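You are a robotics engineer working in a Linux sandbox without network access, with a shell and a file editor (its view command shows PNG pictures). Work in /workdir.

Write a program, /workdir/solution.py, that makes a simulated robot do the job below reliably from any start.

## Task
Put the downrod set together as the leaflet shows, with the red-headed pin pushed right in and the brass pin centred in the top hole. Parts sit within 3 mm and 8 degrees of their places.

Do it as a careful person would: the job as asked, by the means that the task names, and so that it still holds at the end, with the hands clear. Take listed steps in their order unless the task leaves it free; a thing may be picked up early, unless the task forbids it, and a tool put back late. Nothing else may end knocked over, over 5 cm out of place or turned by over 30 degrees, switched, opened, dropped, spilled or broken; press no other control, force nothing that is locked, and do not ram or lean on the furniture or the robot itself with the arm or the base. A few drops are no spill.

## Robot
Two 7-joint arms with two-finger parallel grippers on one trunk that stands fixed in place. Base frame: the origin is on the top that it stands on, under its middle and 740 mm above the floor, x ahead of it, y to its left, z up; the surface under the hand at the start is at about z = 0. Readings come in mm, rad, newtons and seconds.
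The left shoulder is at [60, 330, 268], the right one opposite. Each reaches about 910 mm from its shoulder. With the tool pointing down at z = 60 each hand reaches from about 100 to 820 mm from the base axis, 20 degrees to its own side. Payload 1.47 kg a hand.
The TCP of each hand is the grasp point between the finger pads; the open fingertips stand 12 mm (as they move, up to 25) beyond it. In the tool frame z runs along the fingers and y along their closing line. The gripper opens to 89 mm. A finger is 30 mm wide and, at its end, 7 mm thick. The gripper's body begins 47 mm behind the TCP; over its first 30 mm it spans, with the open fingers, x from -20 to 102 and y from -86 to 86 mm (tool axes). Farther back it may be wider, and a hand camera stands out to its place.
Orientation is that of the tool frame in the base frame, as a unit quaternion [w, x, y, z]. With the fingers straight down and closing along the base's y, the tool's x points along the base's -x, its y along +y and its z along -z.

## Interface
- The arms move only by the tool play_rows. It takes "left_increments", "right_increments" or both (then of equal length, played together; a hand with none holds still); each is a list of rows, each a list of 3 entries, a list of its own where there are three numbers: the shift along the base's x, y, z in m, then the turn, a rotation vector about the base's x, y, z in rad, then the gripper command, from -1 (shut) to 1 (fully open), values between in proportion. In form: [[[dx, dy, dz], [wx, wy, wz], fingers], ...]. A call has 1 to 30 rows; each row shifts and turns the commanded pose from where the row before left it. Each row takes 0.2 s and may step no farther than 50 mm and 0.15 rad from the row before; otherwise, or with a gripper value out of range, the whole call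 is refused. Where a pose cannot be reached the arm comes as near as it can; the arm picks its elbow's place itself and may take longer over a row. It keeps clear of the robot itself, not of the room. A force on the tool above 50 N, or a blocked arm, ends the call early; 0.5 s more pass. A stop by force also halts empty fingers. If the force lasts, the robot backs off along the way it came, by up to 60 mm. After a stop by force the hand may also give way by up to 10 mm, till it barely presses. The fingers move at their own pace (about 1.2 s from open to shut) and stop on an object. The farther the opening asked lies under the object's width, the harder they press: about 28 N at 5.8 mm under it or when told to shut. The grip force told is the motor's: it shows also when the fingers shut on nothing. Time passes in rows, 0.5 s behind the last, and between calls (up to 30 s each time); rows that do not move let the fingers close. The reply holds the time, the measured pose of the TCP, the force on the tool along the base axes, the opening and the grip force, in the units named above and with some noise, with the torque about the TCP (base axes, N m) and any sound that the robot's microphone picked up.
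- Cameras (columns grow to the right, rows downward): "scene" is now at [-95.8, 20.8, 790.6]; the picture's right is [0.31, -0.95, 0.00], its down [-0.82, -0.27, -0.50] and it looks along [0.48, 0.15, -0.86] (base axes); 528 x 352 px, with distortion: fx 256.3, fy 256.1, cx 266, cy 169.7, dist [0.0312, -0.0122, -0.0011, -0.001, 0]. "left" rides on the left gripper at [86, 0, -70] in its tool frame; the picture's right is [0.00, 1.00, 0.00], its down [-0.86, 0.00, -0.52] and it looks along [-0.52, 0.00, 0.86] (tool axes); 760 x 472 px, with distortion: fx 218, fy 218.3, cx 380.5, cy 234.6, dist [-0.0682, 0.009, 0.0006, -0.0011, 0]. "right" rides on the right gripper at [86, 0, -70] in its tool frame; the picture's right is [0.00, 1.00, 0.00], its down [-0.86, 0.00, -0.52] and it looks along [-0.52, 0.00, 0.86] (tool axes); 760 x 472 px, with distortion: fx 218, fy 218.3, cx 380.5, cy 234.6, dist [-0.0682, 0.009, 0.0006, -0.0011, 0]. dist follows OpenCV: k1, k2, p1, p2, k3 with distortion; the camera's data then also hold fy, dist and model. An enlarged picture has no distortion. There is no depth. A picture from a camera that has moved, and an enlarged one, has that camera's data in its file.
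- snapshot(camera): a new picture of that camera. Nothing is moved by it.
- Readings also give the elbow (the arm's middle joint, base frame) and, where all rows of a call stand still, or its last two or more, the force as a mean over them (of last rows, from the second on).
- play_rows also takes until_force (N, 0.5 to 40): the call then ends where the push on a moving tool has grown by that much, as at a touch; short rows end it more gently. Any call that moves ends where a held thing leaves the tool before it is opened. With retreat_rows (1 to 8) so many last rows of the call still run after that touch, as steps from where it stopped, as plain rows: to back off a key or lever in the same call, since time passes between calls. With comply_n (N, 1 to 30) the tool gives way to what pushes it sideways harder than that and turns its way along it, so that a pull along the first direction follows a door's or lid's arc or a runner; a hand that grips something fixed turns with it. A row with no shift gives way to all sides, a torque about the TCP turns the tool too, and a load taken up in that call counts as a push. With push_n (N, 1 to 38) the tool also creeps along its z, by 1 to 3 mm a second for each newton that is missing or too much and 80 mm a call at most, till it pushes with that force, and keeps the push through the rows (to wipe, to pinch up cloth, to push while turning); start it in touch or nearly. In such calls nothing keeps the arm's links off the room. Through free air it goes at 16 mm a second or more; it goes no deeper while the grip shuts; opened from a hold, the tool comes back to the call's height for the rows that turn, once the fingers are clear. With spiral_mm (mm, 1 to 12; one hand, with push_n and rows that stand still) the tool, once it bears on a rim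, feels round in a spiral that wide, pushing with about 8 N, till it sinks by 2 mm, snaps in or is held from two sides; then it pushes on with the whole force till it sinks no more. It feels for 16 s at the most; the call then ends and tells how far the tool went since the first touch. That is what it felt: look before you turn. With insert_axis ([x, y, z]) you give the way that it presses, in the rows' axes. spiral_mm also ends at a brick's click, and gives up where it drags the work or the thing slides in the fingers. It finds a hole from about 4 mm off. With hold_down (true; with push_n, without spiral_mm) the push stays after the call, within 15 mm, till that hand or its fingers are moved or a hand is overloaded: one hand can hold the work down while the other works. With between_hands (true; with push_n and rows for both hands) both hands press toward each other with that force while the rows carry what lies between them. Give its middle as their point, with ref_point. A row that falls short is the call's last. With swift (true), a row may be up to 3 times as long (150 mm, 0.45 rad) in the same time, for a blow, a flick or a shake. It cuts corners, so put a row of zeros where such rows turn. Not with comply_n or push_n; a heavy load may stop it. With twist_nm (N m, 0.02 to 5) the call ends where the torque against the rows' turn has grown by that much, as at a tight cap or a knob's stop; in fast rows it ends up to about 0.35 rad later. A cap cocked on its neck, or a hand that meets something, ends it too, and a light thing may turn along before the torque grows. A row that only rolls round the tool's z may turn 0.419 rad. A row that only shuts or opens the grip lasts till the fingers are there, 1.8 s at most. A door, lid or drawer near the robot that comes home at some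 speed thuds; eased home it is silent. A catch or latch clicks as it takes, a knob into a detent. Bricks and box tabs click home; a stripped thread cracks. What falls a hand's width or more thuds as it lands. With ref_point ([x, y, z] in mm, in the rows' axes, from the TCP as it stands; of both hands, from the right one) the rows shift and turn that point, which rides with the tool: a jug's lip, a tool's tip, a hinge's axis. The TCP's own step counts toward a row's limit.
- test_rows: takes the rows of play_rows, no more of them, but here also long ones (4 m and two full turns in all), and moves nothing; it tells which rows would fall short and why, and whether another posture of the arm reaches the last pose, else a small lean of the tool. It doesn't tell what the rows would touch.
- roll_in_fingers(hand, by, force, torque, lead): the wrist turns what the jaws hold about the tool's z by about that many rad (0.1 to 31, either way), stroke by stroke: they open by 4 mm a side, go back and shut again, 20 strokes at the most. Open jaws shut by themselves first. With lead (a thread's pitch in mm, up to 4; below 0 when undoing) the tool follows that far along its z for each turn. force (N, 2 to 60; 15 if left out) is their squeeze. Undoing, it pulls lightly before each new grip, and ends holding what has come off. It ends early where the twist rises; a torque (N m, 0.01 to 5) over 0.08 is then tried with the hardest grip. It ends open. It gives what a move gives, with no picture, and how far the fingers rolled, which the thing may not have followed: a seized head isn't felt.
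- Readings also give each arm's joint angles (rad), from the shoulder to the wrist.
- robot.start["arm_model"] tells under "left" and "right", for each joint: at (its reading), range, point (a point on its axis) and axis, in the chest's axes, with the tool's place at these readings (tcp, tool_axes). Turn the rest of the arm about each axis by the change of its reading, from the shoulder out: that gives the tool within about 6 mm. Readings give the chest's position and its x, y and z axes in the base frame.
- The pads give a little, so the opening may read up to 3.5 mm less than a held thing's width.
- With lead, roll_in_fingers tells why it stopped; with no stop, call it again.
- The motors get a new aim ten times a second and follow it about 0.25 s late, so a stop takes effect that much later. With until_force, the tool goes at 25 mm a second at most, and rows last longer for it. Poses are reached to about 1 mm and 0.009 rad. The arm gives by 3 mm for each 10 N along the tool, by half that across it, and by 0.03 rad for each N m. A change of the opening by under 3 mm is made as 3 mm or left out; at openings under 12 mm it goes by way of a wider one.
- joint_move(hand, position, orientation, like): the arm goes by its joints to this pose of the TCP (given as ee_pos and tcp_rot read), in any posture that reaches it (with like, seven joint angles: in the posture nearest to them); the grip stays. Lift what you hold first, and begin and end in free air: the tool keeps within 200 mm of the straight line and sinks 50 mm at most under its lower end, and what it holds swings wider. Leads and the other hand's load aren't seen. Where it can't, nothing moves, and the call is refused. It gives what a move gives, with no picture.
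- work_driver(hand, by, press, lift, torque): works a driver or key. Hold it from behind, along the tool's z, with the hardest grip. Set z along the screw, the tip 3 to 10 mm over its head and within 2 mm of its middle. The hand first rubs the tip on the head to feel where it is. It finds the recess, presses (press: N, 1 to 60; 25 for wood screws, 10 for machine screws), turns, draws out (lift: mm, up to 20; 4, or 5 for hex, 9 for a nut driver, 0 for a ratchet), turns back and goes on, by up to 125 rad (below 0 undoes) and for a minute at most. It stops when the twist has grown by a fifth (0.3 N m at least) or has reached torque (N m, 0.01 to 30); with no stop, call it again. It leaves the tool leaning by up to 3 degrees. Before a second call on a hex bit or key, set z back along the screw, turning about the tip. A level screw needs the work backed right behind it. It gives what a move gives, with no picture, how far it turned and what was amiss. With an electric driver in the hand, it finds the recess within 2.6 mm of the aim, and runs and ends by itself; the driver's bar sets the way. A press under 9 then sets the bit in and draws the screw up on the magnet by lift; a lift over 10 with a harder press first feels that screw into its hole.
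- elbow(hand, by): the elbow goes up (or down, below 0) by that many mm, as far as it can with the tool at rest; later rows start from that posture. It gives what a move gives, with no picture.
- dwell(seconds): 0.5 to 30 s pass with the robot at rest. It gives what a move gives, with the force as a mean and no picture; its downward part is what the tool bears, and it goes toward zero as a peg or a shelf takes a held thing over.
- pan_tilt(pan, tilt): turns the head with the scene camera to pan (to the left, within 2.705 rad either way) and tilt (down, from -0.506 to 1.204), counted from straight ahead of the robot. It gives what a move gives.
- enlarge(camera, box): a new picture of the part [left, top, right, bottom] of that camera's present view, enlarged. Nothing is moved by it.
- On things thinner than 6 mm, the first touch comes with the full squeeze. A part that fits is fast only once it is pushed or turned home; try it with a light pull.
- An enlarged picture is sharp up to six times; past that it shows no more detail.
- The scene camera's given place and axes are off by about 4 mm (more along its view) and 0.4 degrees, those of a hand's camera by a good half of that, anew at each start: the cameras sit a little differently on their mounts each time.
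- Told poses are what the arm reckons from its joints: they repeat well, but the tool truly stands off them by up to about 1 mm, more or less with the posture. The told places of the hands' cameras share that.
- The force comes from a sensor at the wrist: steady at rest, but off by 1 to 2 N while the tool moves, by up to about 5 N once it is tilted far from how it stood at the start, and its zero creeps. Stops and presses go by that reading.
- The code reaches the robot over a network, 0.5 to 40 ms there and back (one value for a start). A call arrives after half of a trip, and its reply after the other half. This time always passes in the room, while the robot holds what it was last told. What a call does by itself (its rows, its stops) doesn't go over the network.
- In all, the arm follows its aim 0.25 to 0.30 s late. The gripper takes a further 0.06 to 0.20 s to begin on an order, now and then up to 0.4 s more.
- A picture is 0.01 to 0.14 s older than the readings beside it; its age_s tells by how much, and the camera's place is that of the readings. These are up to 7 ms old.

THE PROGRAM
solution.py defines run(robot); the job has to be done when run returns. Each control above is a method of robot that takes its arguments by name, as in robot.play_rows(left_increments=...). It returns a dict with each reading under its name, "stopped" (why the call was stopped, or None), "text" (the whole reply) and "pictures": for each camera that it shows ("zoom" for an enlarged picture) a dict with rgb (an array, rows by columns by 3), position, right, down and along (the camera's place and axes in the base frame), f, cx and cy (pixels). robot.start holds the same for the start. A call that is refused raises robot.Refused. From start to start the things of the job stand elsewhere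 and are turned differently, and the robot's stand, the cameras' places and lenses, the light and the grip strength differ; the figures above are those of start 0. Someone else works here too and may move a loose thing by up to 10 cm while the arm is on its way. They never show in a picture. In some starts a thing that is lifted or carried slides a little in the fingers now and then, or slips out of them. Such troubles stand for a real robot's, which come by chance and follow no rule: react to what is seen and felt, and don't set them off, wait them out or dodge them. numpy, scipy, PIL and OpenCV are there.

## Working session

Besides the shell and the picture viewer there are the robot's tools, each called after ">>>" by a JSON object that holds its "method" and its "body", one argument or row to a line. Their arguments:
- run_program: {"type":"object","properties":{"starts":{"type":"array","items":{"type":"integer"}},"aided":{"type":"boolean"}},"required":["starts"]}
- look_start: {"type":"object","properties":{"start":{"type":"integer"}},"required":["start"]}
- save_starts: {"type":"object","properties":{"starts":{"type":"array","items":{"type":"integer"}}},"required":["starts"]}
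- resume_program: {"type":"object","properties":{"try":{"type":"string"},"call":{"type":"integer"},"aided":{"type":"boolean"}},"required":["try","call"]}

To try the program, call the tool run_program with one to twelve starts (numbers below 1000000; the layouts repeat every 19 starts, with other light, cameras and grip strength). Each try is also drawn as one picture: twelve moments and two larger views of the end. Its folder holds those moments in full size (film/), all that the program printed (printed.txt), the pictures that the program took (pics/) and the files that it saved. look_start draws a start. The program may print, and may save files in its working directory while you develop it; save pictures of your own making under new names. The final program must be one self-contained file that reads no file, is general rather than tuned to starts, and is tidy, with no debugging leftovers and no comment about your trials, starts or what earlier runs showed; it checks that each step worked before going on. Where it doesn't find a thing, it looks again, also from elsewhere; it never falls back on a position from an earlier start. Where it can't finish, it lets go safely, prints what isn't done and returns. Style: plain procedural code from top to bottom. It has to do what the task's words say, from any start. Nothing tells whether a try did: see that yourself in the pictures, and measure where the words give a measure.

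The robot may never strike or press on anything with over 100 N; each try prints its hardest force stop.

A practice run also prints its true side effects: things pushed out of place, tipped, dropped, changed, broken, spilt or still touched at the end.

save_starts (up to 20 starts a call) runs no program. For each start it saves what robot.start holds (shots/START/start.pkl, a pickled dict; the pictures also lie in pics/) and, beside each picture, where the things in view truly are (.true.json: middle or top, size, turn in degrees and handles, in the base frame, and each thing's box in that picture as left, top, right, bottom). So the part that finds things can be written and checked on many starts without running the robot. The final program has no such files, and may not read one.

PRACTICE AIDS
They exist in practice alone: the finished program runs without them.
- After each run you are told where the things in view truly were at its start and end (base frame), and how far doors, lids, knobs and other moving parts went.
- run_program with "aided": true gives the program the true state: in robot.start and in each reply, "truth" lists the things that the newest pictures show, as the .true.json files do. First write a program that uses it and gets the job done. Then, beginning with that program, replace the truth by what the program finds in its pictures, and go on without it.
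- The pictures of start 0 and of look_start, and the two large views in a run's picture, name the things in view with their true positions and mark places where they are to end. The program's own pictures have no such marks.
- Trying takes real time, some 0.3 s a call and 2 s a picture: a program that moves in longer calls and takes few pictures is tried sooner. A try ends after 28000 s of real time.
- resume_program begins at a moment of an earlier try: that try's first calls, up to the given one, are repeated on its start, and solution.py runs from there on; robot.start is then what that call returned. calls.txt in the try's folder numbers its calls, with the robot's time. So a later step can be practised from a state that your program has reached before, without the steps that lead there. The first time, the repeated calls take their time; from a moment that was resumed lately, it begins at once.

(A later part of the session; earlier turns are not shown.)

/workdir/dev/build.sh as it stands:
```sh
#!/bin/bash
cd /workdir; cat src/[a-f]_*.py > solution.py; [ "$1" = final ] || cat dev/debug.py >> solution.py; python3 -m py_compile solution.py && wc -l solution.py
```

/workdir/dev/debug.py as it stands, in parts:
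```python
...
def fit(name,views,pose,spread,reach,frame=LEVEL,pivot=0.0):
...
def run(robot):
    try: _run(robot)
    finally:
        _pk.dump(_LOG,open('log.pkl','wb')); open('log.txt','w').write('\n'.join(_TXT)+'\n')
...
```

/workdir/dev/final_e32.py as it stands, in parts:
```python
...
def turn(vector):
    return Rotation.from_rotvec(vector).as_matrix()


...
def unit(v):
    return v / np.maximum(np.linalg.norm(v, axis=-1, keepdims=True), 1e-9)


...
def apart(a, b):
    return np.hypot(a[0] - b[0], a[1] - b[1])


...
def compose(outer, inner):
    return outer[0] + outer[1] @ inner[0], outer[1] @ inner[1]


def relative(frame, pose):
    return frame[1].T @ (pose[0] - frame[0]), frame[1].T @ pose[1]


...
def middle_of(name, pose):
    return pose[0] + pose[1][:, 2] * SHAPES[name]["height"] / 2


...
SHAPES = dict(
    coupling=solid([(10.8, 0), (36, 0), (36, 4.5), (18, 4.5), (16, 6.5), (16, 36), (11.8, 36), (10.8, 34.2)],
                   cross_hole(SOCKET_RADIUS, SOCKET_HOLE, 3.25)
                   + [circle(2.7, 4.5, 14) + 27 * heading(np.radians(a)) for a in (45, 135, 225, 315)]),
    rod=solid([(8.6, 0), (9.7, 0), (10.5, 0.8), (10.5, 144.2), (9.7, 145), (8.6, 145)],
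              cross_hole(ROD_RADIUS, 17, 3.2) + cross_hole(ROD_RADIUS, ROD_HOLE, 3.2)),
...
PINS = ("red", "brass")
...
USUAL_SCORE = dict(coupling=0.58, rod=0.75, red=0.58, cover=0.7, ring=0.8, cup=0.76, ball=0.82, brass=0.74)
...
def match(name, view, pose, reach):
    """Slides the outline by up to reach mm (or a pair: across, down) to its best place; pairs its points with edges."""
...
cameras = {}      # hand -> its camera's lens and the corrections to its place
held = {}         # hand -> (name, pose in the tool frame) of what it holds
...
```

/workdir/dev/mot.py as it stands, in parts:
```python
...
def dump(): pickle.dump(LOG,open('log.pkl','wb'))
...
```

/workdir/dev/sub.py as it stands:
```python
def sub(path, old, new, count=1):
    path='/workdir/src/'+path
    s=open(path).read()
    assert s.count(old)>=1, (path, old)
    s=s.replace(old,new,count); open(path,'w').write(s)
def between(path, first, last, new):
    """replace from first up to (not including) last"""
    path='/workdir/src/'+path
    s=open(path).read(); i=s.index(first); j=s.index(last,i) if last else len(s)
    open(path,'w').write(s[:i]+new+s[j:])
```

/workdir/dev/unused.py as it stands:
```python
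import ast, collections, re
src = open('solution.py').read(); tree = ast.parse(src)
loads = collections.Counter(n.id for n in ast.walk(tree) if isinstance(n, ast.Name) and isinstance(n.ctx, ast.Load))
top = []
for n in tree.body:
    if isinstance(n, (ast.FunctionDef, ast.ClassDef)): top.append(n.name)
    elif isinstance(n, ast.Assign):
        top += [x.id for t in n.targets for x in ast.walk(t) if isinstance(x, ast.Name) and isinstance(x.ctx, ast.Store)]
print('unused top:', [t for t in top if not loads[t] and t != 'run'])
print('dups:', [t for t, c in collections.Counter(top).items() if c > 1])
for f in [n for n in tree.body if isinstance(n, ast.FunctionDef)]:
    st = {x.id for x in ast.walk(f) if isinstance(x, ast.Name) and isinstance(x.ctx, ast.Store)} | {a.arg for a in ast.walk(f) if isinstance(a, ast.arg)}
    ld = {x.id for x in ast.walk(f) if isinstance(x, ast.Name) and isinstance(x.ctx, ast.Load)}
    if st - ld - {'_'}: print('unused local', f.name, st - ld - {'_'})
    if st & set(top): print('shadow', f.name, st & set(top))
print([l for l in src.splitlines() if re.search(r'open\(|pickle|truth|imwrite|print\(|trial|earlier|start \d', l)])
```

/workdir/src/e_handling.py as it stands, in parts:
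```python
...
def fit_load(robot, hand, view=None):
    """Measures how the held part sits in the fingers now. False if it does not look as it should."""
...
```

View /workdir/pics/m1.png

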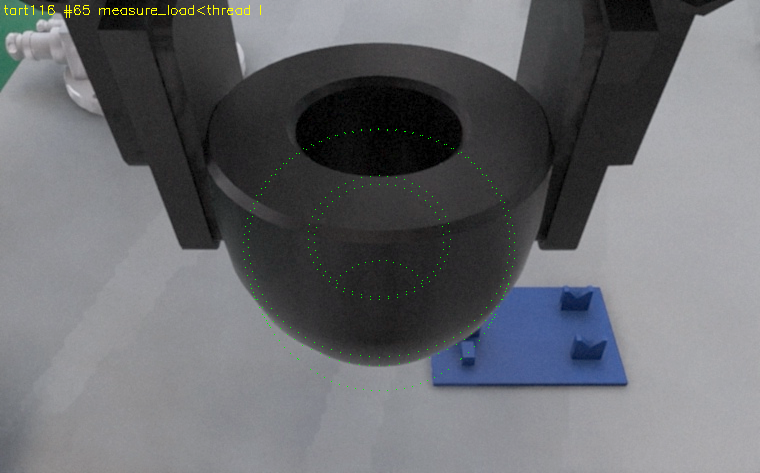

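```bash
cd /workdir && cp dev/debug_plain.py dev/debug_keep.py && cp dev/debug.py dev/debug_deep.py && cp dev/debug_plain.py dev/debug.py && PYTHONPATH=dev python3 - <<'EOF'
from sub import *
between('e_handling.py', '    frame, best = view["tool"][1], 0.0', '        if score > max(best, 0.6 * USUAL_SCORE[name]):', '''    frame, reach = view["tool"][1], np.array([4 if name == "cup" else 1.5, 8 if name in PINS else 13])
    origin, axes = compose(view["tool"], seat)
    sight, guesses, best = unit(middle_of(name, (origin, axes)) - view["eye"]), [], 0.0
    for swivel, slide in itertools.product((0, 0.12, -0.12, 0.3, -0.3), (0,) if name in PINS else range(-12, 17, 4)):
        turned = turn(swivel * frame[:, 1]) @ axes
        guesses.append((origin + (axes - turned)[:, 2] * pivot + slide * sight, turned))
    guesses.sort(key=lambda guess: -match(name, view, guess, reach)["score"])
    for guess in guesses[:5]:
        pose, score = fit(name, [view], guess, spread, reach, frame, pivot)
        if score > max(best, 0.6 * USUAL_SCORE[name]):''')
EOF
sed -n '/^def fit_load/,/^def measure_load/p' src/e_handling.py; dev/build.sh final
cat > dev/t_load.py <<'EOF'
import sys,pickle,glob,time,importlib.util,collections; import numpy as np, cv2
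from multiprocessing import Pool
def load(p,n):
    s=importlib.util.spec_from_file_location(n,p); m=importlib.util.module_from_spec(s); s.loader.exec_module(m); return m
NEW,OLD=load('solution.py','n'),load('dev/final_e32.py','o')
def cases(run):
    out=[]
    txt=open(run+'/log.txt').read()
    import re
    idx={(m[0],int(m[1])) for m in re.findall(r'fit (\w+) (?:measure_load|put_down)\S* # \[(\d+)\]',txt)}
    L=pickle.load(open(run+'/log.pkl','rb'))
    for name,i in sorted(idx):
        e=L[i]; v=dict(e['view']); v.pop('log',None); v['rgb']=cv2.imdecode(e['jpg'],1)
        f=[x for x in e['fits'] if x[0]==name]
        out.append((name,i,v,f[0][1],max(f,key=lambda x:x[3])))
    return out
def one(S,name,v,prior):
    S.cameras['left']=dict(known=True); S.held['left']=(name,S.relative(v['tool'],prior)); t=time.process_time()
    ok=S.fit_load(None,'left',v); p=S.compose(v['tool'],S.held['left'][1])
    return ok,p,S.match(name,v,p,0)['score'],time.process_time()-t
def work(run):
    rng=np.random.default_rng(abs(hash(run[-2:]))%1000); res=[]
    for name,i,v,prior,best in cases(run):
        fr=v['tool'][1]; pin=name in NEW.PINS
        for kind in ('asis','off'):
            p=prior
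            if kind=='off':
                a=rng.uniform(0,6.28); r=rng.uniform(2,5) if pin else rng.uniform(5,13); c=v['tool'][0]+20*fr[:,2]
                R=NEW.turn(fr[:,1]*rng.normal(0,0.05)); p=(c+R@(best[2][0]-c)+r*(np.cos(a)*fr[:,0]+np.sin(a)*fr[:,2]),R@best[2][1])
            for tag,S in (('old',OLD),('new',NEW)):
                ok,q,s,t=one(S,name,v,p)
                end=lambda z:np.array([z[0],z[0]+z[1][:,2]*NEW.SHAPES[name]['height']])
                res.append((name,kind,tag,ok,np.linalg.norm(end(q)-end(best[2]),axis=1).max(),s-best[3],t,run,i))
    return res
if __name__=='__main__':
    runs=sorted(r for pat in sys.argv[1:] for r in glob.glob('runs/'+pat))
    with Pool(8) as P: R=[x for r in P.map(work,runs) for x in r]
    pickle.dump(R,open('/tmp/t_load.pkl','wb'))
    G=collections.defaultdict(list)
    for r in R: G[r[:3]].append(r)
    for k in sorted(G):
        g=G[k]; e=np.array([r[4] for r in g if r[3]] or [0]); 
        print(*k,len(g),'fail',sum(not r[3] for r in g),'err med %.2f >1.5: %d max %.1f'%(np.median(e),(e>1.5).sum(),e.max()),'dscore %.3f'%np.mean([r[5] for r in g if r[3]] or [0]),'t %.1f'%np.mean([r[6] for r in g]))
EOF
nproc; OMP_NUM_THREADS=1 OPENBLAS_NUM_THREADS=1 timeout 560 python3 dev/t_load.py '032_*' '031_*'
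```

```text
def fit_load(robot, hand, view=None):
    """Measures how the held part sits in the fingers now. False if it does not look as it should."""
    name, seat = held[hand]
    shape = SHAPES[name]
    if not cameras[hand]["known"]:
        return True
    if view is None:
        middle = middle_of(name, compose(pose_of(hand), seat))
        view = look(robot, hand, middle, max(shape["radius"], shape["height"] / 2) + 14)
    spread = dict(red=[1.5, 0.3, 1, 0, 0.04, 0.01], brass=[1.5, 0.3, 1, 0, 0.04, 0.01], cup=[3, 3, 3, 0.05, 0.06, 0],
                  rod=[2, 0.5, 3, 0.005, 0.04, 0.04]).get(name, [3, 0.7, 3, 0.01, 0.06, 0])
    pivot = (np.array([0, 0, 20]) - seat[0]) @ seat[1][:, 2]
    frame, reach = view["tool"][1], np.array([4 if name == "cup" else 1.5, 8 if name in PINS else 13])
    origin, axes = compose(view["tool"], seat)
    sight, guesses, best = unit(middle_of(name, (origin, axes)) - view["eye"]), [], 0.0
    for swivel, slide in itertools.product((0, 0.12, -0.12, 0.3, -0.3), (0,) if name in PINS else range(-12, 17, 4)):
        turned = turn(swivel * frame[:, 1]) @ axes
        guesses.append((origin + (axes - turned)[:, 2] * pivot + slide * sight, turned))
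    guesses.sort(key=lambda guess: -match(name, view, guess, reach)["score"])
    for guess in guesses[:5]:
        pose, score = fit(name, [view], guess, spread, reach, frame, pivot)
        if score > max(best, 0.6 * USUAL_SCORE[name]):        if score > max(best, 0.6 * USUAL_SCORE[name]):
            held[hand], best = (name, relative(view["tool"], pose)), score
        if best > 0.82 * USUAL_SCORE[name]:
            break
    return best > 0


def measure_load(robot, hand, view=None):
2  File "solution.py", line 1467
    if score > max(best, 0.6 * USUAL_SCORE[name]):        if score > max(best, 0.6 * USUAL_SCORE[name]):
                                                          ^^
SyntaxError: invalid syntax
Traceback (most recent call last):
  File "/workdir/dev/t_load.py", line 5, in <module>
    NEW,OLD=load('solution.py','n'),load('dev/final_e32.py','o')
            ~~~~^^^^^^^^^^^^^^^^^^^
  File "/workdir/dev/t_load.py", line 4, in load
    s=importlib.util.spec_from_file_location(n,p); m=importlib.util.module_from_spec(s); s.loader.exec_module(m); return m
                                                                                         ~~~~~~~~~~~~~~~~~~~~^^^
  File "/workdir/solution.py", line 1467
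    if score > max(best, 0.6 * USUAL_SCORE[name]):        if score > max(best, 0.6 * USUAL_SCORE[name]):
                                                          ^^
SyntaxError: invalid syntax
```

```bash
cd /workdir && PYTHONPATH=dev python3 - <<'EOF'
from sub import *
sub('e_handling.py','        if score > max(best, 0.6 * USUAL_SCORE[name]):        if score','        if score',1)
EOF
dev/build.sh final && sed -i 's/Pool(8)/Pool(2)/' dev/t_load.py && time OMP_NUM_THREADS=1 OPENBLAS_NUM_THREADS=1 timeout 570 python3 dev/t_load.py '032_*'
```

```text
2094 solution.py
ball asis new 12 fail 0 err med 0.05 >1.5: 0 max 0.5 dscore 0.000 t 1.3
ball asis old 12 fail 0 err med 0.05 >1.5: 0 max 0.9 dscore 0.000 t 1.2
ball off new 12 fail 0 err med 0.19 >1.5: 2 max 1.8 dscore 0.000 t 1.3
ball off old 12 fail 4 err med 0.44 >1.5: 2 max 1.8 dscore -0.003 t 1.2
brass asis new 28 fail 0 err med 0.13 >1.5: 10 max 15.3 dscore 0.010 t 0.1
brass asis old 28 fail 0 err med 0.09 >1.5: 0 max 0.4 dscore -0.004 t 0.1
brass off new 28 fail 0 err med 2.94 >1.5: 19 max 21.5 dscore 0.006 t 0.1
brass off old 28 fail 0 err med 1.99 >1.5: 19 max 6.3 dscore -0.013 t 0.0
cover asis new 12 fail 0 err med 0.01 >1.5: 0 max 0.1 dscore 0.000 t 0.7
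cover asis old 12 fail 0 err med 0.01 >1.5: 0 max 0.1 dscore 0.000 t 0.1
cover off new 12 fail 0 err med 0.02 >1.5: 0 max 0.3 dscore -0.000 t 0.7
cover off old 12 fail 1 err med 0.03 >1.5: 1 max 1.9 dscore -0.015 t 0.4
cup asis new 12 fail 0 err med 0.19 >1.5: 2 max 3.4 dscore -0.006 t 0.8
cup asis old 12 fail 0 err med 0.16 >1.5: 0 max 1.0 dscore 0.004 t 0.2
cup off new 12 fail 0 err med 1.33 >1.5: 5 max 3.9 dscore 0.000 t 0.8
cup off old 12 fail 2 err med 3.58 >1.5: 6 max 7.3 dscore -0.054 t 0.7
red asis new 30 fail 0 err med 0.06 >1.5: 5 max 13.0 dscore -0.008 t 0.1
red asis old 30 fail 0 err med 0.05 >1.5: 0 max 0.4 dscore -0.006 t 0.1
red off new 30 fail 0 err med 1.22 >1.5: 13 max 14.5 dscore -0.013 t 0.1
red off old 30 fail 0 err med 0.74 >1.5: 6 max 4.3 dscore -0.018 t 0.0
ring asis new 12 fail 0 err med 0.01 >1.5: 0 max 0.0 dscore -0.007 t 0.7
ring asis old 12 fail 0 err med 0.02 >1.5: 0 max 0.0 dscore -0.007 t 0.2
ring off new 12 fail 0 err med 0.02 >1.5: 0 max 0.0 dscore -0.007 t 0.7
ring off old 12 fail 3 err med 0.01 >1.5: 1 max 6.0 dscore -0.035 t 0.6
rod asis new 24 fail 0 err med 0.04 >1.5: 1 max 1.6 dscore -0.003 t 0.3
rod asis old 24 fail 0 err med 0.04 >1.5: 0 max 0.4 dscore -0.003 t 0.1
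rod off new 24 fail 0 err med 0.50 >1.5: 10 max 19.5 dscore -0.023 t 0.3
rod off old 24 fail 0 err med 0.45 >1.5: 9 max 17.2 dscore -0.029 t 0.1
real	1m29.369s
user	2m54.622s
sys	0m1.192s
```

```bash
cd /workdir && PYTHONPATH=dev python3 - <<'EOF'
from sub import *
sub('e_handling.py','''    sight, guesses, best = unit(middle_of(name, (origin, axes)) - view["eye"]), [], 0.0
    for swivel, slide in itertools.product((0, 0.12, -0.12, 0.3, -0.3), (0,) if name in PINS else range(-12, 17, 4)):
        turned = turn(swivel * frame[:, 1]) @ axes
        guesses.append((origin + (axes - turned)[:, 2] * pivot + slide * sight, turned))
    guesses.sort(key=lambda guess: -match(name, view, guess, reach)["score"])
    for guess in guesses[:5]:
        pose, score''','''    sight, best = unit(middle_of(name, (origin, axes)) - view["eye"]), 0.0
    slides = (0,) if name in PINS else (0, 5, -5, 10, -10, 15)
    for swivel, slide in itertools.product((0, 0.12, -0.12, 0.3, -0.3), slides):
        turned = turn(swivel * frame[:, 1]) @ axes
        guess = origin + (axes - turned)[:, 2] * pivot + slide * sight, turned
        pose, score''',1)
EOF
dev/build.sh final && OMP_NUM_THREADS=1 OPENBLAS_NUM_THREADS=1 timeout 570 python3 dev/t_load.py '032_*' '031_*' '029_*' | grep -v "^brass\|^red"
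```

```text
2093 solution.py
ball asis new 40 fail 0 err med 0.04 >1.5: 1 max 1.5 dscore -0.000 t 1.9
ball asis old 40 fail 0 err med 0.04 >1.5: 1 max 1.5 dscore -0.000 t 1.0
ball off new 40 fail 0 err med 0.52 >1.5: 14 max 2.0 dscore -0.002 t 2.0
ball off old 40 fail 15 err med 0.73 >1.5: 8 max 2.8 dscore -0.021 t 1.2
cover asis new 36 fail 0 err med 0.01 >1.5: 0 max 1.2 dscore 0.002 t 0.1
cover asis old 36 fail 0 err med 0.01 >1.5: 0 max 0.1 dscore -0.000 t 0.2
cover off new 36 fail 0 err med 0.05 >1.5: 3 max 1.9 dscore -0.017 t 0.6
cover off old 36 fail 7 err med 0.09 >1.5: 3 max 6.5 dscore -0.025 t 0.6
cup asis new 36 fail 0 err med 0.15 >1.5: 2 max 2.4 dscore 0.006 t 0.2
cup asis old 36 fail 0 err med 0.12 >1.5: 0 max 1.0 dscore 0.006 t 0.2
cup off new 36 fail 0 err med 1.63 >1.5: 23 max 5.0 dscore -0.006 t 0.7
cup off old 36 fail 3 err med 2.72 >1.5: 24 max 6.8 dscore -0.019 t 0.5
ring asis new 40 fail 0 err med 0.02 >1.5: 0 max 0.0 dscore -0.008 t 0.1
ring asis old 40 fail 0 err med 0.02 >1.5: 0 max 0.0 dscore -0.008 t 0.2
ring off new 40 fail 0 err med 0.02 >1.5: 0 max 0.2 dscore -0.008 t 0.2
ring off old 40 fail 8 err med 0.03 >1.5: 2 max 2.6 dscore -0.023 t 0.5
rod asis new 74 fail 0 err med 0.04 >1.5: 0 max 0.4 dscore -0.002 t 0.0
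rod asis old 74 fail 0 err med 0.03 >1.5: 0 max 0.4 dscore -0.002 t 0.1
rod off new 74 fail 0 err med 0.44 >1.5: 23 max 12.3 dscore -0.023 t 0.1
rod off old 74 fail 0 err med 0.62 >1.5: 33 max 31.2 dscore -0.034 t 0.1
```

```bash
cd /workdir && cat > dev/t_load2.py <<'EOF'
import sys; sys.path.insert(0,'dev')
from t_load import *
S=NEW
def variant(name,v,prior,stop,refits):
    seat=S.relative(v['tool'],prior)
    spread=dict(cup=[3,3,3,0.05,0.06,0],rod=[2,0.5,3,0.005,0.04,0.04]).get(name,[3,0.7,3,0.01,0.06,0])
    pivot=(np.array([0,0,20])-seat[0])@seat[1][:,2]; frame=v['tool'][1]; reach=np.array([4 if name=='cup' else 1.5,13])
    origin,axes=prior; sight=S.unit(S.middle_of(name,prior)-v['eye']); best,bp=0,prior
    for sw in (0,0.12,-0.12,0.3,-0.3):
      for sl in (0,5,-5,10,-10,15):
        t=S.turn(sw*frame[:,1])@axes
        p,s=S.fit(name,[v],(origin+(axes-t)[:,2]*pivot+sl*sight,t),spread,reach,frame,pivot)
        if s>best: best,bp=s,p
        if best>stop*S.USUAL_SCORE[name]: break
      if best>stop*S.USUAL_SCORE[name]: break
    for _ in range(refits): bp,best=S.fit(name,[v],bp,spread,2,frame,pivot)
    return bp,best
def work2(run):
    rng=np.random.default_rng(int(run.split('start')[1])); res=[]
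    for name,i,v,prior,best in cases(run):
        if name not in sys.argv[1].split(','): continue
        fr=v['tool'][1]; a=rng.uniform(0,6.28); r=rng.uniform(5,13); c=v['tool'][0]+20*fr[:,2]
        R=S.turn(fr[:,1]*rng.normal(0,0.05)); off=(c+R@(best[2][0]-c)+r*(np.cos(a)*fr[:,0]+np.sin(a)*fr[:,2]),R@best[2][1])
        for kind,p in (('asis',prior),('off',off)):
            for stop,refits in ((0.82,0),(0.82,1),(0.82,2)):
                q,s=variant(name,v,p,stop,refits)
                res.append((name,kind,stop,refits,S.apart(q[0],best[2][0]),abs(q[0][2]-best[2][0][2]),s-best[3],run[5:]))
    return res
if __name__=='__main__':
    runs=sorted(r for pat in sys.argv[2:] for r in glob.glob('runs/'+pat))
    with Pool(2) as P: R=[x for r in P.map(work2,runs) for x in r]
    G=collections.defaultdict(list)
    for r in R: G[r[:4]].append(r)
    for k in sorted(G):
        g=G[k]; e=np.array([r[4] for r in g]); w=g[e.argmax()]
        print(*k,len(g),'xy med %.2f >1: %d max %.1f'%(np.median(e),(e>1).sum(),e.max()),'z max %.1f'%max(r[5] for r in g),'dscore %.3f'%np.mean([r[6] for r in g]),'worst',w[7],'%.2f'%w[6])
EOF
OMP_NUM_THREADS=1 OPENBLAS_NUM_THREADS=1 timeout 570 python3 dev/t_load2.py cup,cover '032_*' '031_*' '029_*'
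```

```text
cover asis 0.82 0 36 xy med 0.01 >1: 0 max 0.2 z max 0.5 dscore 0.002 worst 029_start43 0.09
cover asis 0.82 1 36 xy med 0.01 >1: 0 max 0.2 z max 0.5 dscore 0.002 worst 029_start43 0.08
cover asis 0.82 2 36 xy med 0.01 >1: 0 max 0.2 z max 0.5 dscore 0.002 worst 029_start43 0.08
cover off 0.82 0 36 xy med 0.03 >1: 0 max 1.0 z max 0.9 dscore -0.024 worst 032_start76 -0.07
cover off 0.82 1 36 xy med 0.02 >1: 0 max 0.7 z max 0.9 dscore -0.015 worst 031_start52 -0.08
cover off 0.82 2 36 xy med 0.01 >1: 0 max 0.7 z max 0.9 dscore -0.012 worst 032_start71 -0.09
cup asis 0.82 0 36 xy med 0.06 >1: 3 max 1.4 z max 2.0 dscore -0.003 worst 031_start54 -0.04
cup asis 0.82 1 36 xy med 0.37 >1: 1 max 1.1 z max 1.1 dscore 0.017 worst 031_start53 0.04
cup asis 0.82 2 36 xy med 0.37 >1: 1 max 1.1 z max 1.0 dscore 0.016 worst 031_start53 0.04
cup off 0.82 0 36 xy med 0.81 >1: 17 max 2.7 z max 3.3 dscore -0.002 worst 032_start82 -0.08
cup off 0.82 1 36 xy med 0.78 >1: 15 max 2.8 z max 3.5 dscore 0.003 worst 029_start43 -0.02
cup off 0.82 2 36 xy med 0.76 >1: 15 max 2.8 z max 3.5 dscore 0.005 worst 029_start43 -0.02
```

```bash
cd /workdir && PYTHONPATH=dev python3 - <<'EOF'
from sub import *
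sub('e_handling.py','''    frame, reach = view["tool"][1], np.array([4 if name == "cup" else 1.5, 8 if name in PINS else 13])
    origin, axes = compose(view["tool"], seat)
    sight, best = unit(middle_of(name, (origin, axes)) - view["eye"]), 0.0
''','''    origin, axes = compose(view["tool"], seat)
    frame, sight, best = view["tool"][1], unit(middle_of(name, (origin, axes)) - view["eye"]), 0.0
''',1)
sub('e_handling.py','''        pose, score = fit(name, [view], guess, spread, reach, frame, pivot)
''','''        reach = np.array([4 if name == "cup" else 1.5, 13 if slide else 8])
        pose, score = fit(name, [view], guess, spread, reach, frame, pivot)
''',1)
EOF
dev/build.sh final && OMP_NUM_THREADS=1 OPENBLAS_NUM_THREADS=1 timeout 570 python3 dev/t_load.py '032_*' '031_*' | grep "new"; cp dev/debug_deep.py dev/debug.py; dev/build.sh; cp dev/debug_plain.py dev/debug.py
```

```text
2093 solution.py
ball asis new 24 fail 0 err med 0.05 >1.5: 1 max 1.5 dscore 0.000 t 2.1
ball off new 24 fail 0 err med 0.42 >1.5: 9 max 3.3 dscore -0.004 t 2.2
brass asis new 53 fail 0 err med 0.07 >1.5: 0 max 0.5 dscore -0.003 t 0.0
brass off new 53 fail 0 err med 1.64 >1.5: 27 max 5.8 dscore -0.013 t 0.0
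cover asis new 24 fail 0 err med 0.01 >1.5: 0 max 0.1 dscore -0.000 t 0.1
cover off new 24 fail 0 err med 0.03 >1.5: 0 max 1.3 dscore -0.008 t 0.4
cup asis new 24 fail 0 err med 0.19 >1.5: 2 max 2.4 dscore 0.006 t 0.1
cup off new 24 fail 0 err med 2.48 >1.5: 18 max 4.8 dscore -0.013 t 0.6
red asis new 58 fail 0 err med 0.05 >1.5: 0 max 0.4 dscore -0.005 t 0.0
red off new 58 fail 0 err med 0.78 >1.5: 14 max 4.5 dscore -0.018 t 0.0
ring asis new 24 fail 0 err med 0.02 >1.5: 0 max 0.0 dscore -0.007 t 0.1
ring off new 24 fail 0 err med 0.02 >1.5: 0 max 0.1 dscore -0.007 t 0.2
rod asis new 50 fail 0 err med 0.03 >1.5: 0 max 0.4 dscore -0.002 t 0.0
rod off new 50 fail 0 err med 0.46 >1.5: 19 max 28.1 dscore -0.027 t 0.1
2185 solution.py
```

>>> {"method": "run_program", "body": {
  "starts": [118,100,116]
}}

```text
start 118: the program ran to its end; ended at 617 s after 409 calls; force stops 0; side effects: none; picture: runs/037_start118/film.png
truly, at the start (base frame, mm): motor coupling middle [257.0, 101.0, 18.0], turned -157.0 degrees; short downrod middle [320.0, 405.0, 73.0], turned -60.0 degrees; red-headed pin middle [247.0, -65.0, 5.0], turned -6.0 degrees; coupling cover middle [315.0, 220.0, 23.0], turned 87.0 degrees; trim ring middle [139.0, 194.0, 6.0], turned -4.0 degrees; ceiling cup middle [288.0, -121.0, 23.0], turned 177.0 degrees; hanger ball middle [354.0, 22.0, 15.0], turned -84.0 degrees; brass pin middle [306.0, -12.0, 3.0], turned 54.0 degrees; downrod leaflet middle [553.0, 253.0, 133.0], turned -83.0 degrees
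truly, at the end (base frame, mm): motor coupling middle [218.0, 141.0, 18.0], turned -180.0 degrees; short downrod middle [218.0, 141.0, 78.0], turned 0.0 degrees; red-headed pin middle [224.0, 141.0, 22.0], turned 0.0 degrees; coupling cover middle [218.0, 141.0, 29.0], turned -34.0 degrees; trim ring middle [219.0, 141.0, 58.0], turned -67.0 degrees; ceiling cup middle [218.0, 140.0, 86.0], turned 72.0 degrees; hanger ball middle [218.0, 141.0, 81.0], turned 135.0 degrees; brass pin middle [217.0, 141.0, 133.0], turned 0.0 degrees; downrod leaflet middle [553.0, 253.0, 133.0], turned -83.0 degrees
ceiling cup: the ceiling cup slipped out of the fingers
The downrod set is together.

start 100: the program ran to its end; ended at 560 s after 370 calls; force stops 0; side effects: none; picture: runs/037_start100/film.png
truly, at the start (base frame, mm): motor coupling middle [230.0, 341.0, 18.0], turned 80.0 degrees; short downrod middle [370.0, 355.0, 73.0], turned -60.0 degrees; red-headed pin middle [233.0, -134.0, 5.0], turned -26.0 degrees; coupling cover middle [136.0, 130.0, 23.0], turned 108.0 degrees; trim ring middle [173.0, 16.0, 6.0], turned 174.0 degrees; ceiling cup middle [343.0, -154.0, 23.0], turned -1.0 degrees; hanger ball middle [351.0, 176.0, 15.0], turned 52.0 degrees; brass pin middle [271.0, -46.0, 6.0], turned -100.0 degrees; downrod leaflet middle [597.0, 38.0, 133.0], turned -84.0 degrees
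truly, at the end (base frame, mm): motor coupling middle [262.0, 89.0, 18.0], turned -61.0 degrees; short downrod middle [262.0, 89.0, 78.0], turned -59.0 degrees; red-headed pin middle [259.0, 94.0, 22.0], turned 119.0 degrees; coupling cover middle [262.0, 89.0, 29.0], turned 104.0 degrees; trim ring middle [262.0, 89.0, 58.0], turned 164.0 degrees; ceiling cup middle [262.0, 90.0, 86.0], turned 42.0 degrees; hanger ball middle [262.0, 90.0, 81.0], turned 45.0 degrees; brass pin middle [263.0, 89.0, 133.0], turned -59.0 degrees
brass pin: the brass pin slipped out of the fingers
The downrod set is together.

start 116: the program ran to its end; ended at 510 s after 352 calls; force stops 0; side effects: none; picture: runs/037_start116/film.png
truly, at the start (base frame, mm): motor coupling middle [119.0, 84.0, 18.0], turned 83.0 degrees; short downrod middle [370.0, 455.0, 73.0], turned -60.0 degrees; red-headed pin middle [322.0, 177.0, 5.0], turned 22.0 degrees; coupling cover middle [418.0, 196.0, 23.0], turned -84.0 degrees; trim ring middle [359.0, 362.0, 6.0], turned -142.0 degrees; ceiling cup middle [356.0, -32.0, 23.0], turned 43.0 degrees; hanger ball middle [246.0, 332.0, 15.0], turned -148.0 degrees; brass pin middle [263.0, 257.0, 3.0], turned 166.0 degrees; downrod leaflet middle [616.0, 171.0, 133.0], turned -88.0 degrees
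truly, at the end (base frame, mm): motor coupling middle [221.0, -153.0, 18.0], turned 105.0 degrees; short downrod middle [221.0, -153.0, 78.0], turned -75.0 degrees; red-headed pin middle [220.0, -148.0, 22.0], turned 106.0 degrees; coupling cover middle [221.0, -154.0, 29.0], turned -134.0 degrees; trim ring middle [222.0, -153.0, 58.0], turned 108.0 degrees; ceiling cup middle [221.0, -153.0, 86.0], turned -28.0 degrees; hanger ball middle [221.0, -153.0, 81.0], turned 153.0 degrees; brass pin middle [222.0, -154.0, 133.0], turned 105.0 degrees
The downrod set is together.
```

```bash
cd /workdir && dev/build.sh final && python3 dev/unused.py && awk 'length > 120 {print FILENAME": "FNR}' solution.py; md5sum solution.py; cp solution.py dev/final_037.py; rm -rf src_bak_037; cp -r src src_bak_037; tail -3 solution.py; grep -c "development hooks" solution.py
```

```text
2093 solution.py
unused top: []
dups: []
['            print(setback)', '        print(f"Nothing is done: {setback}")', '            print(f"{TITLES[to_do[0]]}: {setback}")', '    print("Not done: " + ", ".join(TITLES[name] for name in to_do) if to_do else "The downrod set is together.")']
5043f3513168ef38d4741421102aae4f  solution.py
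            failures += 4 if str(setback).startswith("cannot find") else 1
    finish(robot)
    print("Not done: " + ", ".join(TITLES[name] for name in to_do) if to_do else "The downrod set is together.")
0
```

>>> {"method": "run_program", "body": {
  "starts": [190,191,192,193,194,195,196,197,198,199,200,201]
}}

```text
start 190: the program ran to its end; ended at 508 s after 361 calls; force stops 0; side effects: none; picture: runs/038_start190/film.png
truly, at the start (base frame, mm): motor coupling middle [408.0, 221.0, 18.0], turned -171.0 degrees; short downrod middle [370.0, 405.0, 73.0], turned -60.0 degrees; red-headed pin middle [428.0, 70.0, 5.0], turned -121.0 degrees; coupling cover middle [204.0, 430.0, 23.0], turned 135.0 degrees; trim ring middle [300.0, 315.0, 6.0], turned 62.0 degrees; ceiling cup middle [410.0, -83.0, 23.0], turned -43.0 degrees; hanger ball middle [190.0, 142.0, 15.0], turned -90.0 degrees; brass pin middle [302.0, 54.0, 6.0], turned -131.0 degrees; downrod leaflet middle [613.0, 196.0, 133.0], turned -93.0 degrees
truly, at the end (base frame, mm): motor coupling middle [230.0, -122.0, 18.0], turned 106.0 degrees; short downrod middle [230.0, -122.0, 78.0], turned -74.0 degrees; red-headed pin middle [229.0, -117.0, 22.0], turned 105.0 degrees; coupling cover middle [230.0, -122.0, 29.0], turned -75.0 degrees; trim ring middle [230.0, -123.0, 58.0], turned 2.0 degrees; ceiling cup middle [231.0, -122.0, 86.0], turned -91.0 degrees; hanger ball middle [231.0, -122.0, 81.0], turned -90.0 degrees; brass pin middle [231.0, -123.0, 133.0], turned -74.0 degrees
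The downrod set is together.

start 191: the program ran to its end; ended at 524 s after 353 calls; force stops 0; side effects: none; picture: runs/038_start191/film.png
truly, at the start (base frame, mm): motor coupling middle [355.0, 108.0, 18.0], turned -136.0 degrees; short downrod middle [320.0, 505.0, 73.0], turned -60.0 degrees; red-headed pin middle [175.0, 247.0, 5.0], turned -154.0 degrees; coupling cover middle [381.0, 234.0, 23.0], turned 45.0 degrees; trim ring middle [244.0, 553.0, 6.0], turned 120.0 degrees; ceiling cup middle [204.0, 15.0, 23.0], turned 81.0 degrees; hanger ball middle [280.0, 339.0, 15.0], turned -45.0 degrees; brass pin middle [301.0, 245.0, 3.0], turned 98.0 degrees; downrod leaflet middle [571.0, 237.0, 133.0], turned -91.0 degrees
truly, at the end (base frame, mm): motor coupling middle [244.0, -156.0, 18.0], turned -75.0 degrees; short downrod middle [244.0, -156.0, 78.0], turned 104.0 degrees; red-headed pin middle [245.0, -162.0, 22.0], turned -76.0 degrees; coupling cover middle [244.0, -156.0, 29.0], turned 0.0 degrees; trim ring middle [243.0, -156.0, 58.0], turned 61.0 degrees; ceiling cup middle [245.0, -156.0, 86.0], turned 83.0 degrees; hanger ball middle [243.0, -156.0, 81.0], turned -120.0 degrees; brass pin middle [244.0, -156.0, 133.0], turned 104.0 degrees; downrod leaflet middle [571.0, 237.0, 133.0], turned -91.0 degrees
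The downrod set is together.

start 192: the program ran to its end; ended at 528 s after 355 calls; force stops 0; side effects: none; picture: runs/038_start192/film.png
truly, at the start (base frame, mm): motor coupling middle [119.0, 84.0, 18.0], turned 83.0 degrees; short downrod middle [370.0, 455.0, 73.0], turned -60.0 degrees; red-headed pin middle [322.0, 177.0, 5.0], turned 22.0 degrees; coupling cover middle [418.0, 196.0, 23.0], turned -84.0 degrees; trim ring middle [359.0, 362.0, 6.0], turned -142.0 degrees; ceiling cup middle [356.0, -32.0, 23.0], turned 43.0 degrees; hanger ball middle [246.0, 332.0, 15.0], turned -148.0 degrees; brass pin middle [263.0, 257.0, 3.0], turned 166.0 degrees; downrod leaflet middle [616.0, 171.0, 133.0], turned -88.0 degrees
truly, at the end (base frame, mm): short downrod middle [220.0, -151.0, 78.0], turned -74.0 degrees; red-headed pin middle [218.0, -146.0, 22.0], turned 107.0 degrees; coupling cover middle [219.0, -151.0, 29.0], turned -164.0 degrees; trim ring middle [220.0, -151.0, 58.0], turned 111.0 degrees; ceiling cup middle [219.0, -151.0, 86.0], turned -33.0 degrees; hanger ball middle [220.0, -151.0, 81.0], turned 123.0 degrees; brass pin middle [219.0, -151.0, 133.0], turned 105.0 degrees
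The downrod set is together.

start 193: the program ran to its end; ended at 532 s after 346 calls; force stops 0; side effects: none; picture: runs/038_start193/film.png
truly, at the start (base frame, mm): motor coupling middle [227.0, 196.0, 18.0], turned 53.0 degrees; short downrod middle [370.0, 455.0, 73.0], turned -60.0 degrees; red-headed pin middle [106.0, 114.0, 5.0], turned -87.0 degrees; coupling cover middle [291.0, 329.0, 23.0], turned -115.0 degrees; trim ring middle [503.0, 412.0, 6.0], turned 3.0 degrees; ceiling cup middle [409.0, -92.0, 23.0], turned -4.0 degrees; hanger ball middle [418.0, 214.0, 15.0], turned -95.0 degrees; brass pin middle [440.0, 23.0, 3.0], turned 57.0 degrees; downrod leaflet middle [622.0, 146.0, 133.0], turned -91.0 degrees
truly, at the end (base frame, mm): motor coupling middle [220.0, -71.0, 18.0], turned 104.0 degrees; short downrod middle [220.0, -71.0, 78.0], turned -76.0 degrees; coupling cover middle [220.0, -71.0, 29.0], turned 157.0 degrees; trim ring middle [220.0, -71.0, 58.0], turned -143.0 degrees; ceiling cup middle [220.0, -71.0, 86.0], turned -51.0 degrees; hanger ball middle [220.0, -71.0, 81.0], turned -167.0 degrees; brass pin middle [220.0, -72.0, 133.0], turned 103.0 degrees
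The downrod set is together.

start 194: the program ran to its end; ended at 531 s after 372 calls; force stops 0; side effects: none; picture: runs/038_start194/film.png
truly, at the start (base frame, mm): motor coupling middle [257.0, 101.0, 18.0], turned -157.0 degrees; short downrod middle [320.0, 405.0, 73.0], turned -60.0 degrees; red-headed pin middle [247.0, -65.0, 5.0], turned -6.0 degrees; coupling cover middle [315.0, 220.0, 23.0], turned 87.0 degrees; trim ring middle [139.0, 194.0, 6.0], turned -4.0 degrees; ceiling cup middle [288.0, -121.0, 23.0], turned 177.0 degrees; hanger ball middle [354.0, 22.0, 15.0], turned -84.0 degrees; brass pin middle [306.0, -12.0, 3.0], turned 54.0 degrees; downrod leaflet middle [553.0, 253.0, 133.0], turned -83.0 degrees
truly, at the end (base frame, mm): motor coupling middle [378.0, 128.0, 18.0], turned 165.0 degrees; short downrod middle [378.0, 128.0, 78.0], turned -17.0 degrees; coupling cover middle [378.0, 128.0, 29.0], turned 88.0 degrees; trim ring middle [378.0, 127.0, 58.0], turned 24.0 degrees; ceiling cup middle [377.0, 128.0, 86.0], turned 163.0 degrees; hanger ball middle [378.0, 128.0, 81.0], turned -40.0 degrees; brass pin middle [378.0, 128.0, 133.0], turned 164.0 degrees; downrod leaflet middle [553.0, 253.0, 133.0], turned -83.0 degrees
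cover: the fingers closed to 0 mm, not on the cover
The downrod set is together.

start 195: the program ran to its end; ended at 600 s after 386 calls; force stops 0; side effects: none; picture: runs/038_start195/film.png
truly, at the start (base frame, mm): motor coupling middle [230.0, 341.0, 18.0], turned 80.0 degrees; short downrod middle [370.0, 355.0, 73.0], turned -60.0 degrees; red-headed pin middle [233.0, -134.0, 5.0], turned -26.0 degrees; coupling cover middle [136.0, 130.0, 23.0], turned 108.0 degrees; trim ring middle [173.0, 16.0, 6.0], turned 174.0 degrees; ceiling cup middle [343.0, -154.0, 23.0], turned -1.0 degrees; hanger ball middle [351.0, 176.0, 15.0], turned 52.0 degrees; brass pin middle [271.0, -45.0, 6.0], turned -100.0 degrees; downrod leaflet middle [597.0, 38.0, 133.0], turned -84.0 degrees
truly, at the end (base frame, mm): motor coupling middle [248.0, 148.0, 18.0], turned 67.0 degrees; short downrod middle [248.0, 149.0, 78.0], turned -114.0 degrees; coupling cover middle [248.0, 148.0, 29.0], turned 102.0 degrees; trim ring middle [248.0, 148.0, 58.0], turned -152.0 degrees; ceiling cup middle [248.0, 149.0, 86.0], turned -1.0 degrees; hanger ball middle [248.0, 149.0, 81.0], turned 105.0 degrees; brass pin middle [248.0, 148.0, 133.0], turned -114.0 degrees
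trim ring: the trim ring slipped out of the fingers
ceiling cup: the ceiling cup slipped out of the fingers
The downrod set is together.

start 196: the program ran to its end; ended at 604 s after 422 calls; force stops 0; side effects: none; picture: runs/038_start196/film.png
truly, at the start (base frame, mm): motor coupling middle [439.0, -144.0, 18.0], turned 145.0 degrees; short downrod middle [223.0, 18.0, 73.0], turned -15.0 degrees; red-headed pin middle [322.0, -409.0, 5.0], turned 17.0 degrees; coupling cover middle [184.0, -272.0, 23.0], turned -127.0 degrees; trim ring middle [320.0, -35.0, 6.0], turned -58.0 degrees; ceiling cup middle [525.0, -385.0, 23.0], turned 124.0 degrees; hanger ball middle [557.0, -522.0, 15.0], turned 147.0 degrees; brass pin middle [310.0, -244.0, 3.0], turned 155.0 degrees; downrod leaflet middle [491.0, 63.0, 133.0], turned -46.0 degrees
truly, at the end (base frame, mm): motor coupling middle [187.0, -118.0, 18.0], turned 165.0 degrees; short downrod middle [187.0, -118.0, 78.0], turned -13.0 degrees; red-headed pin middle [192.0, -119.0, 22.0], turned -14.0 degrees; coupling cover middle [187.0, -118.0, 29.0], turned -19.0 degrees; trim ring middle [187.0, -119.0, 58.0], turned 42.0 degrees; ceiling cup middle [187.0, -117.0, 86.0], turned -86.0 degrees; hanger ball middle [187.0, -118.0, 81.0], turned -45.0 degrees; brass pin middle [187.0, -118.0, 133.0], turned -14.0 degrees; downrod leaflet middle [491.0, 63.0, 133.0], turned -46.0 degrees
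coupling: the coupling was not where it was expected
The downrod set is together.

start 197: the program ran to its end; ended at 528 s after 368 calls; force stops 0; side effects: none; picture: runs/038_start197/film.png
truly, at the start (base frame, mm): motor coupling middle [212.0, 96.0, 18.0], turned -106.0 degrees; short downrod middle [370.0, 255.0, 73.0], turned -60.0 degrees; red-headed pin middle [260.0, -115.0, 8.0], turned 177.0 degrees; coupling cover middle [351.0, 104.0, 23.0], turned -83.0 degrees; trim ring middle [161.0, 262.0, 6.0], turned 128.0 degrees; ceiling cup middle [377.0, -161.0, 23.0], turned -60.0 degrees; hanger ball middle [174.0, -109.0, 15.0], turned 143.0 degrees; brass pin middle [389.0, 13.0, 3.0], turned -37.0 degrees; downrod leaflet middle [596.0, -3.0, 133.0], turned -94.0 degrees
truly, at the end (base frame, mm): motor coupling middle [192.0, 78.0, 18.0], turned -90.0 degrees; short downrod middle [192.0, 78.0, 78.0], turned -91.0 degrees; red-headed pin middle [192.0, 83.0, 22.0], turned 90.0 degrees; coupling cover middle [192.0, 77.0, 29.0], turned -160.0 degrees; trim ring middle [192.0, 78.0, 58.0], turned 160.0 degrees; ceiling cup middle [193.0, 78.0, 86.0], turned -150.0 degrees; hanger ball middle [192.0, 77.0, 81.0], turned 98.0 degrees; brass pin middle [192.0, 77.0, 133.0], turned -91.0 degrees
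trim ring: the fingers closed to 0 mm, not on the trim ring
The downrod set is together.

start 198: the program ran to its end; ended at 707 s after 450 calls; force stops 0; side effects: none; picture: runs/038_start198/film.png
truly, at the start (base frame, mm): motor coupling middle [310.0, 264.0, 18.0], turned -53.0 degrees; short downrod middle [320.0, 505.0, 73.0], turned -60.0 degrees; red-headed pin middle [207.0, -13.0, 5.0], turned 39.0 degrees; coupling cover middle [125.0, 441.0, 23.0], turned 2.0 degrees; trim ring middle [149.0, 225.0, 6.0], turned -144.0 degrees; ceiling cup middle [366.0, 85.0, 23.0], turned -73.0 degrees; hanger ball middle [426.0, 275.0, 15.0], turned 72.0 degrees; brass pin middle [100.0, 150.0, 3.0], turned 90.0 degrees; downrod leaflet middle [592.0, 300.0, 133.0], turned -93.0 degrees
truly, at the end (base frame, mm): motor coupling middle [231.0, -142.0, 18.0], turned -75.0 degrees; short downrod middle [231.0, -141.0, 78.0], turned 105.0 degrees; red-headed pin middle [230.0, -136.0, 22.0], turned 105.0 degrees; coupling cover middle [231.0, -141.0, 29.0], turned -105.0 degrees; trim ring middle [231.0, -141.0, 58.0], turned -112.0 degrees; ceiling cup middle [231.0, -140.0, 86.0], turned -87.0 degrees; hanger ball middle [231.0, -141.0, 81.0], turned -45.0 degrees; brass pin middle [231.0, -141.0, 133.0], turned 105.0 degrees; downrod leaflet middle [592.0, 300.0, 133.0], turned -93.0 degrees
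hanger ball: the hanger ball slipped out of the fingers
hanger ball: the hanger ball slipped out of the fingers
The downrod set is together.

start 199: the program ran to its end; ended at 523 s after 348 calls; force stops 0; side effects: none; picture: runs/038_start199/film.png
truly, at the start (base frame, mm): motor coupling middle [112.0, -138.0, 18.0], turned 145.0 degrees; short downrod middle [370.0, 255.0, 73.0], turned -60.0 degrees; red-headed pin middle [262.0, -124.0, 16.0], turned -90.0 degrees; coupling cover middle [494.0, 356.0, 23.0], turned 30.0 degrees; trim ring middle [218.0, 241.0, 6.0], turned 129.0 degrees; ceiling cup middle [184.0, 63.0, 23.0], turned 36.0 degrees; hanger ball middle [447.0, 3.0, 15.0], turned -70.0 degrees; brass pin middle [305.0, 57.0, 3.0], turned -42.0 degrees; downrod leaflet middle [617.0, 3.0, 133.0], turned -90.0 degrees
truly, at the end (base frame, mm): short downrod middle [412.0, 110.0, 78.0], turned -17.0 degrees; red-headed pin middle [407.0, 112.0, 22.0], turned 163.0 degrees; coupling cover middle [412.0, 110.0, 29.0], turned 1.0 degrees; trim ring middle [412.0, 110.0, 58.0], turned 132.0 degrees; ceiling cup middle [413.0, 110.0, 86.0], turned 63.0 degrees; hanger ball middle [412.0, 110.0, 81.0], turned -71.0 degrees; brass pin middle [412.0, 110.0, 133.0], turned -15.0 degrees
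The downrod set is together.

start 200: the program ran to its end; ended at 504 s after 334 calls; force stops 0; side effects: none; picture: runs/038_start200/film.png
truly, at the start (base frame, mm): motor coupling middle [272.0, 62.0, 18.0], turned -144.0 degrees; short downrod middle [370.0, 255.0, 73.0], turned -60.0 degrees; red-headed pin middle [355.0, 8.0, 5.0], turned 95.0 degrees; coupling cover middle [401.0, -132.0, 23.0], turned 48.0 degrees; trim ring middle [118.0, 198.0, 6.0], turned 38.0 degrees; ceiling cup middle [213.0, -337.0, 23.0], turned -82.0 degrees; hanger ball middle [384.0, -278.0, 15.0], turned 34.0 degrees; brass pin middle [261.0, -54.0, 3.0], turned -43.0 degrees; downrod leaflet middle [581.0, -36.0, 133.0], turned -86.0 degrees
truly, at the end (base frame, mm): motor coupling middle [269.0, 116.0, 18.0], turned -120.0 degrees; short downrod middle [269.0, 116.0, 78.0], turned -120.0 degrees; red-headed pin middle [271.0, 121.0, 22.0], turned 61.0 degrees; coupling cover middle [269.0, 117.0, 29.0], turned 11.0 degrees; trim ring middle [270.0, 117.0, 58.0], turned 49.0 degrees; ceiling cup middle [269.0, 116.0, 86.0], turned 98.0 degrees; hanger ball middle [269.0, 117.0, 81.0], turned 78.0 degrees; brass pin middle [269.0, 116.0, 133.0], turned 59.0 degrees
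The downrod set is together.

start 201: the program ran to its end; ended at 523 s after 377 calls; force stops 0; side effects: none; picture: runs/038_start201/film.png
truly, at the start (base frame, mm): motor coupling middle [137.0, -241.0, 18.0], turned 30.0 degrees; short downrod middle [152.0, 88.0, 73.0], turned -15.0 degrees; red-headed pin middle [211.0, -294.0, 5.0], turned -128.0 degrees; coupling cover middle [195.0, -91.0, 23.0], turned -93.0 degrees; trim ring middle [288.0, 4.0, 6.0], turned -46.0 degrees; ceiling cup middle [517.0, -367.0, 23.0], turned 84.0 degrees; hanger ball middle [466.0, -169.0, 15.0], turned -73.0 degrees; brass pin middle [395.0, -121.0, 3.0], turned 17.0 degrees; downrod leaflet middle [526.0, 68.0, 133.0], turned -44.0 degrees
truly, at the end (base frame, mm): short downrod middle [300.0, -112.0, 78.0], turned -133.0 degrees; coupling cover middle [300.0, -112.0, 29.0], turned -124.0 degrees; trim ring middle [301.0, -112.0, 58.0], turned -73.0 degrees; ceiling cup middle [300.0, -112.0, 86.0], turned 144.0 degrees; hanger ball middle [301.0, -112.0, 81.0], turned -58.0 degrees; brass pin middle [300.0, -113.0, 133.0], turned 46.0 degrees; downrod leaflet middle [526.0, 68.0, 133.0], turned -44.0 degrees
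The downrod set is together.
```

```bash
cd /workdir && python3 - <<'EOF'
from PIL import Image, ImageDraw
import glob, json, numpy as np
tiles=[]
for s in (193,194,195,201):
    last=None
    for p in sorted(glob.glob(f'runs/038_start{s}/pics/*_zoom.png')):
        j=json.load(open(p[:-3]+'json')); a=np.array(Image.open(p).convert('RGB')).astype(float)+4
        red=((a[...,0]>2*a[...,1])&(a[...,0]>2*a[...,2])&(a[...,0]>70)).sum()
        if red>600 and j['f']>600 and abs(j['position'][2]-268.5)<4 and int(p[-12:-9])<290: last=p
    tiles.append((f'{s} red',last))
P=sorted(glob.glob('runs/038_start196/pics/*_zoom.png'))
for p in P[5:17]: j=json.load(open(p[:-3]+'json')); print(p[-12:],j['position'],j['f'])
tiles+=[('196 '+p[-12:-9],p) for p in P[7:15]]
w,h=380,236
im=Image.new('RGB',(4*w,3*h))
for k,(t,p) in enumerate(tiles):
    q=Image.open(p).convert('RGB').resize((w,h)); ImageDraw.Draw(q).text((4,4),t,fill='yellow'); im.paste(q,((k%4)*w,(k//4)*h))
im.save('pics/m_038.png')
EOF
```

```text
047_zoom.png [361.3, -411.0, 329.4] 369.2
054_zoom.png [515.4, -121.3, 329.5] 369.2
057_zoom.png [476.3, 46.1, 329.3] 369.2
061_zoom.png [515.3, -401.6, 329.2] 369.2
065_zoom.png [482.5, -52.3, 261.2] 369.2
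066_zoom.png [482.5, -52.4, 261.3] 1076.9
069_zoom.png [510.9, -102.4, 161.3] 759.4
087_zoom.png [167.4, -62.9, 328.7] 1277.6
090_zoom.png [167.9, -62.6, 149.0] 696.3
094_zoom.png [283.8, -55.0, 219.7] 967.6
098_zoom.png [300.1, -169.8, 149.4] 696.9
102_zoom.png [299.7, -170.2, 329.9] 1274.7
```

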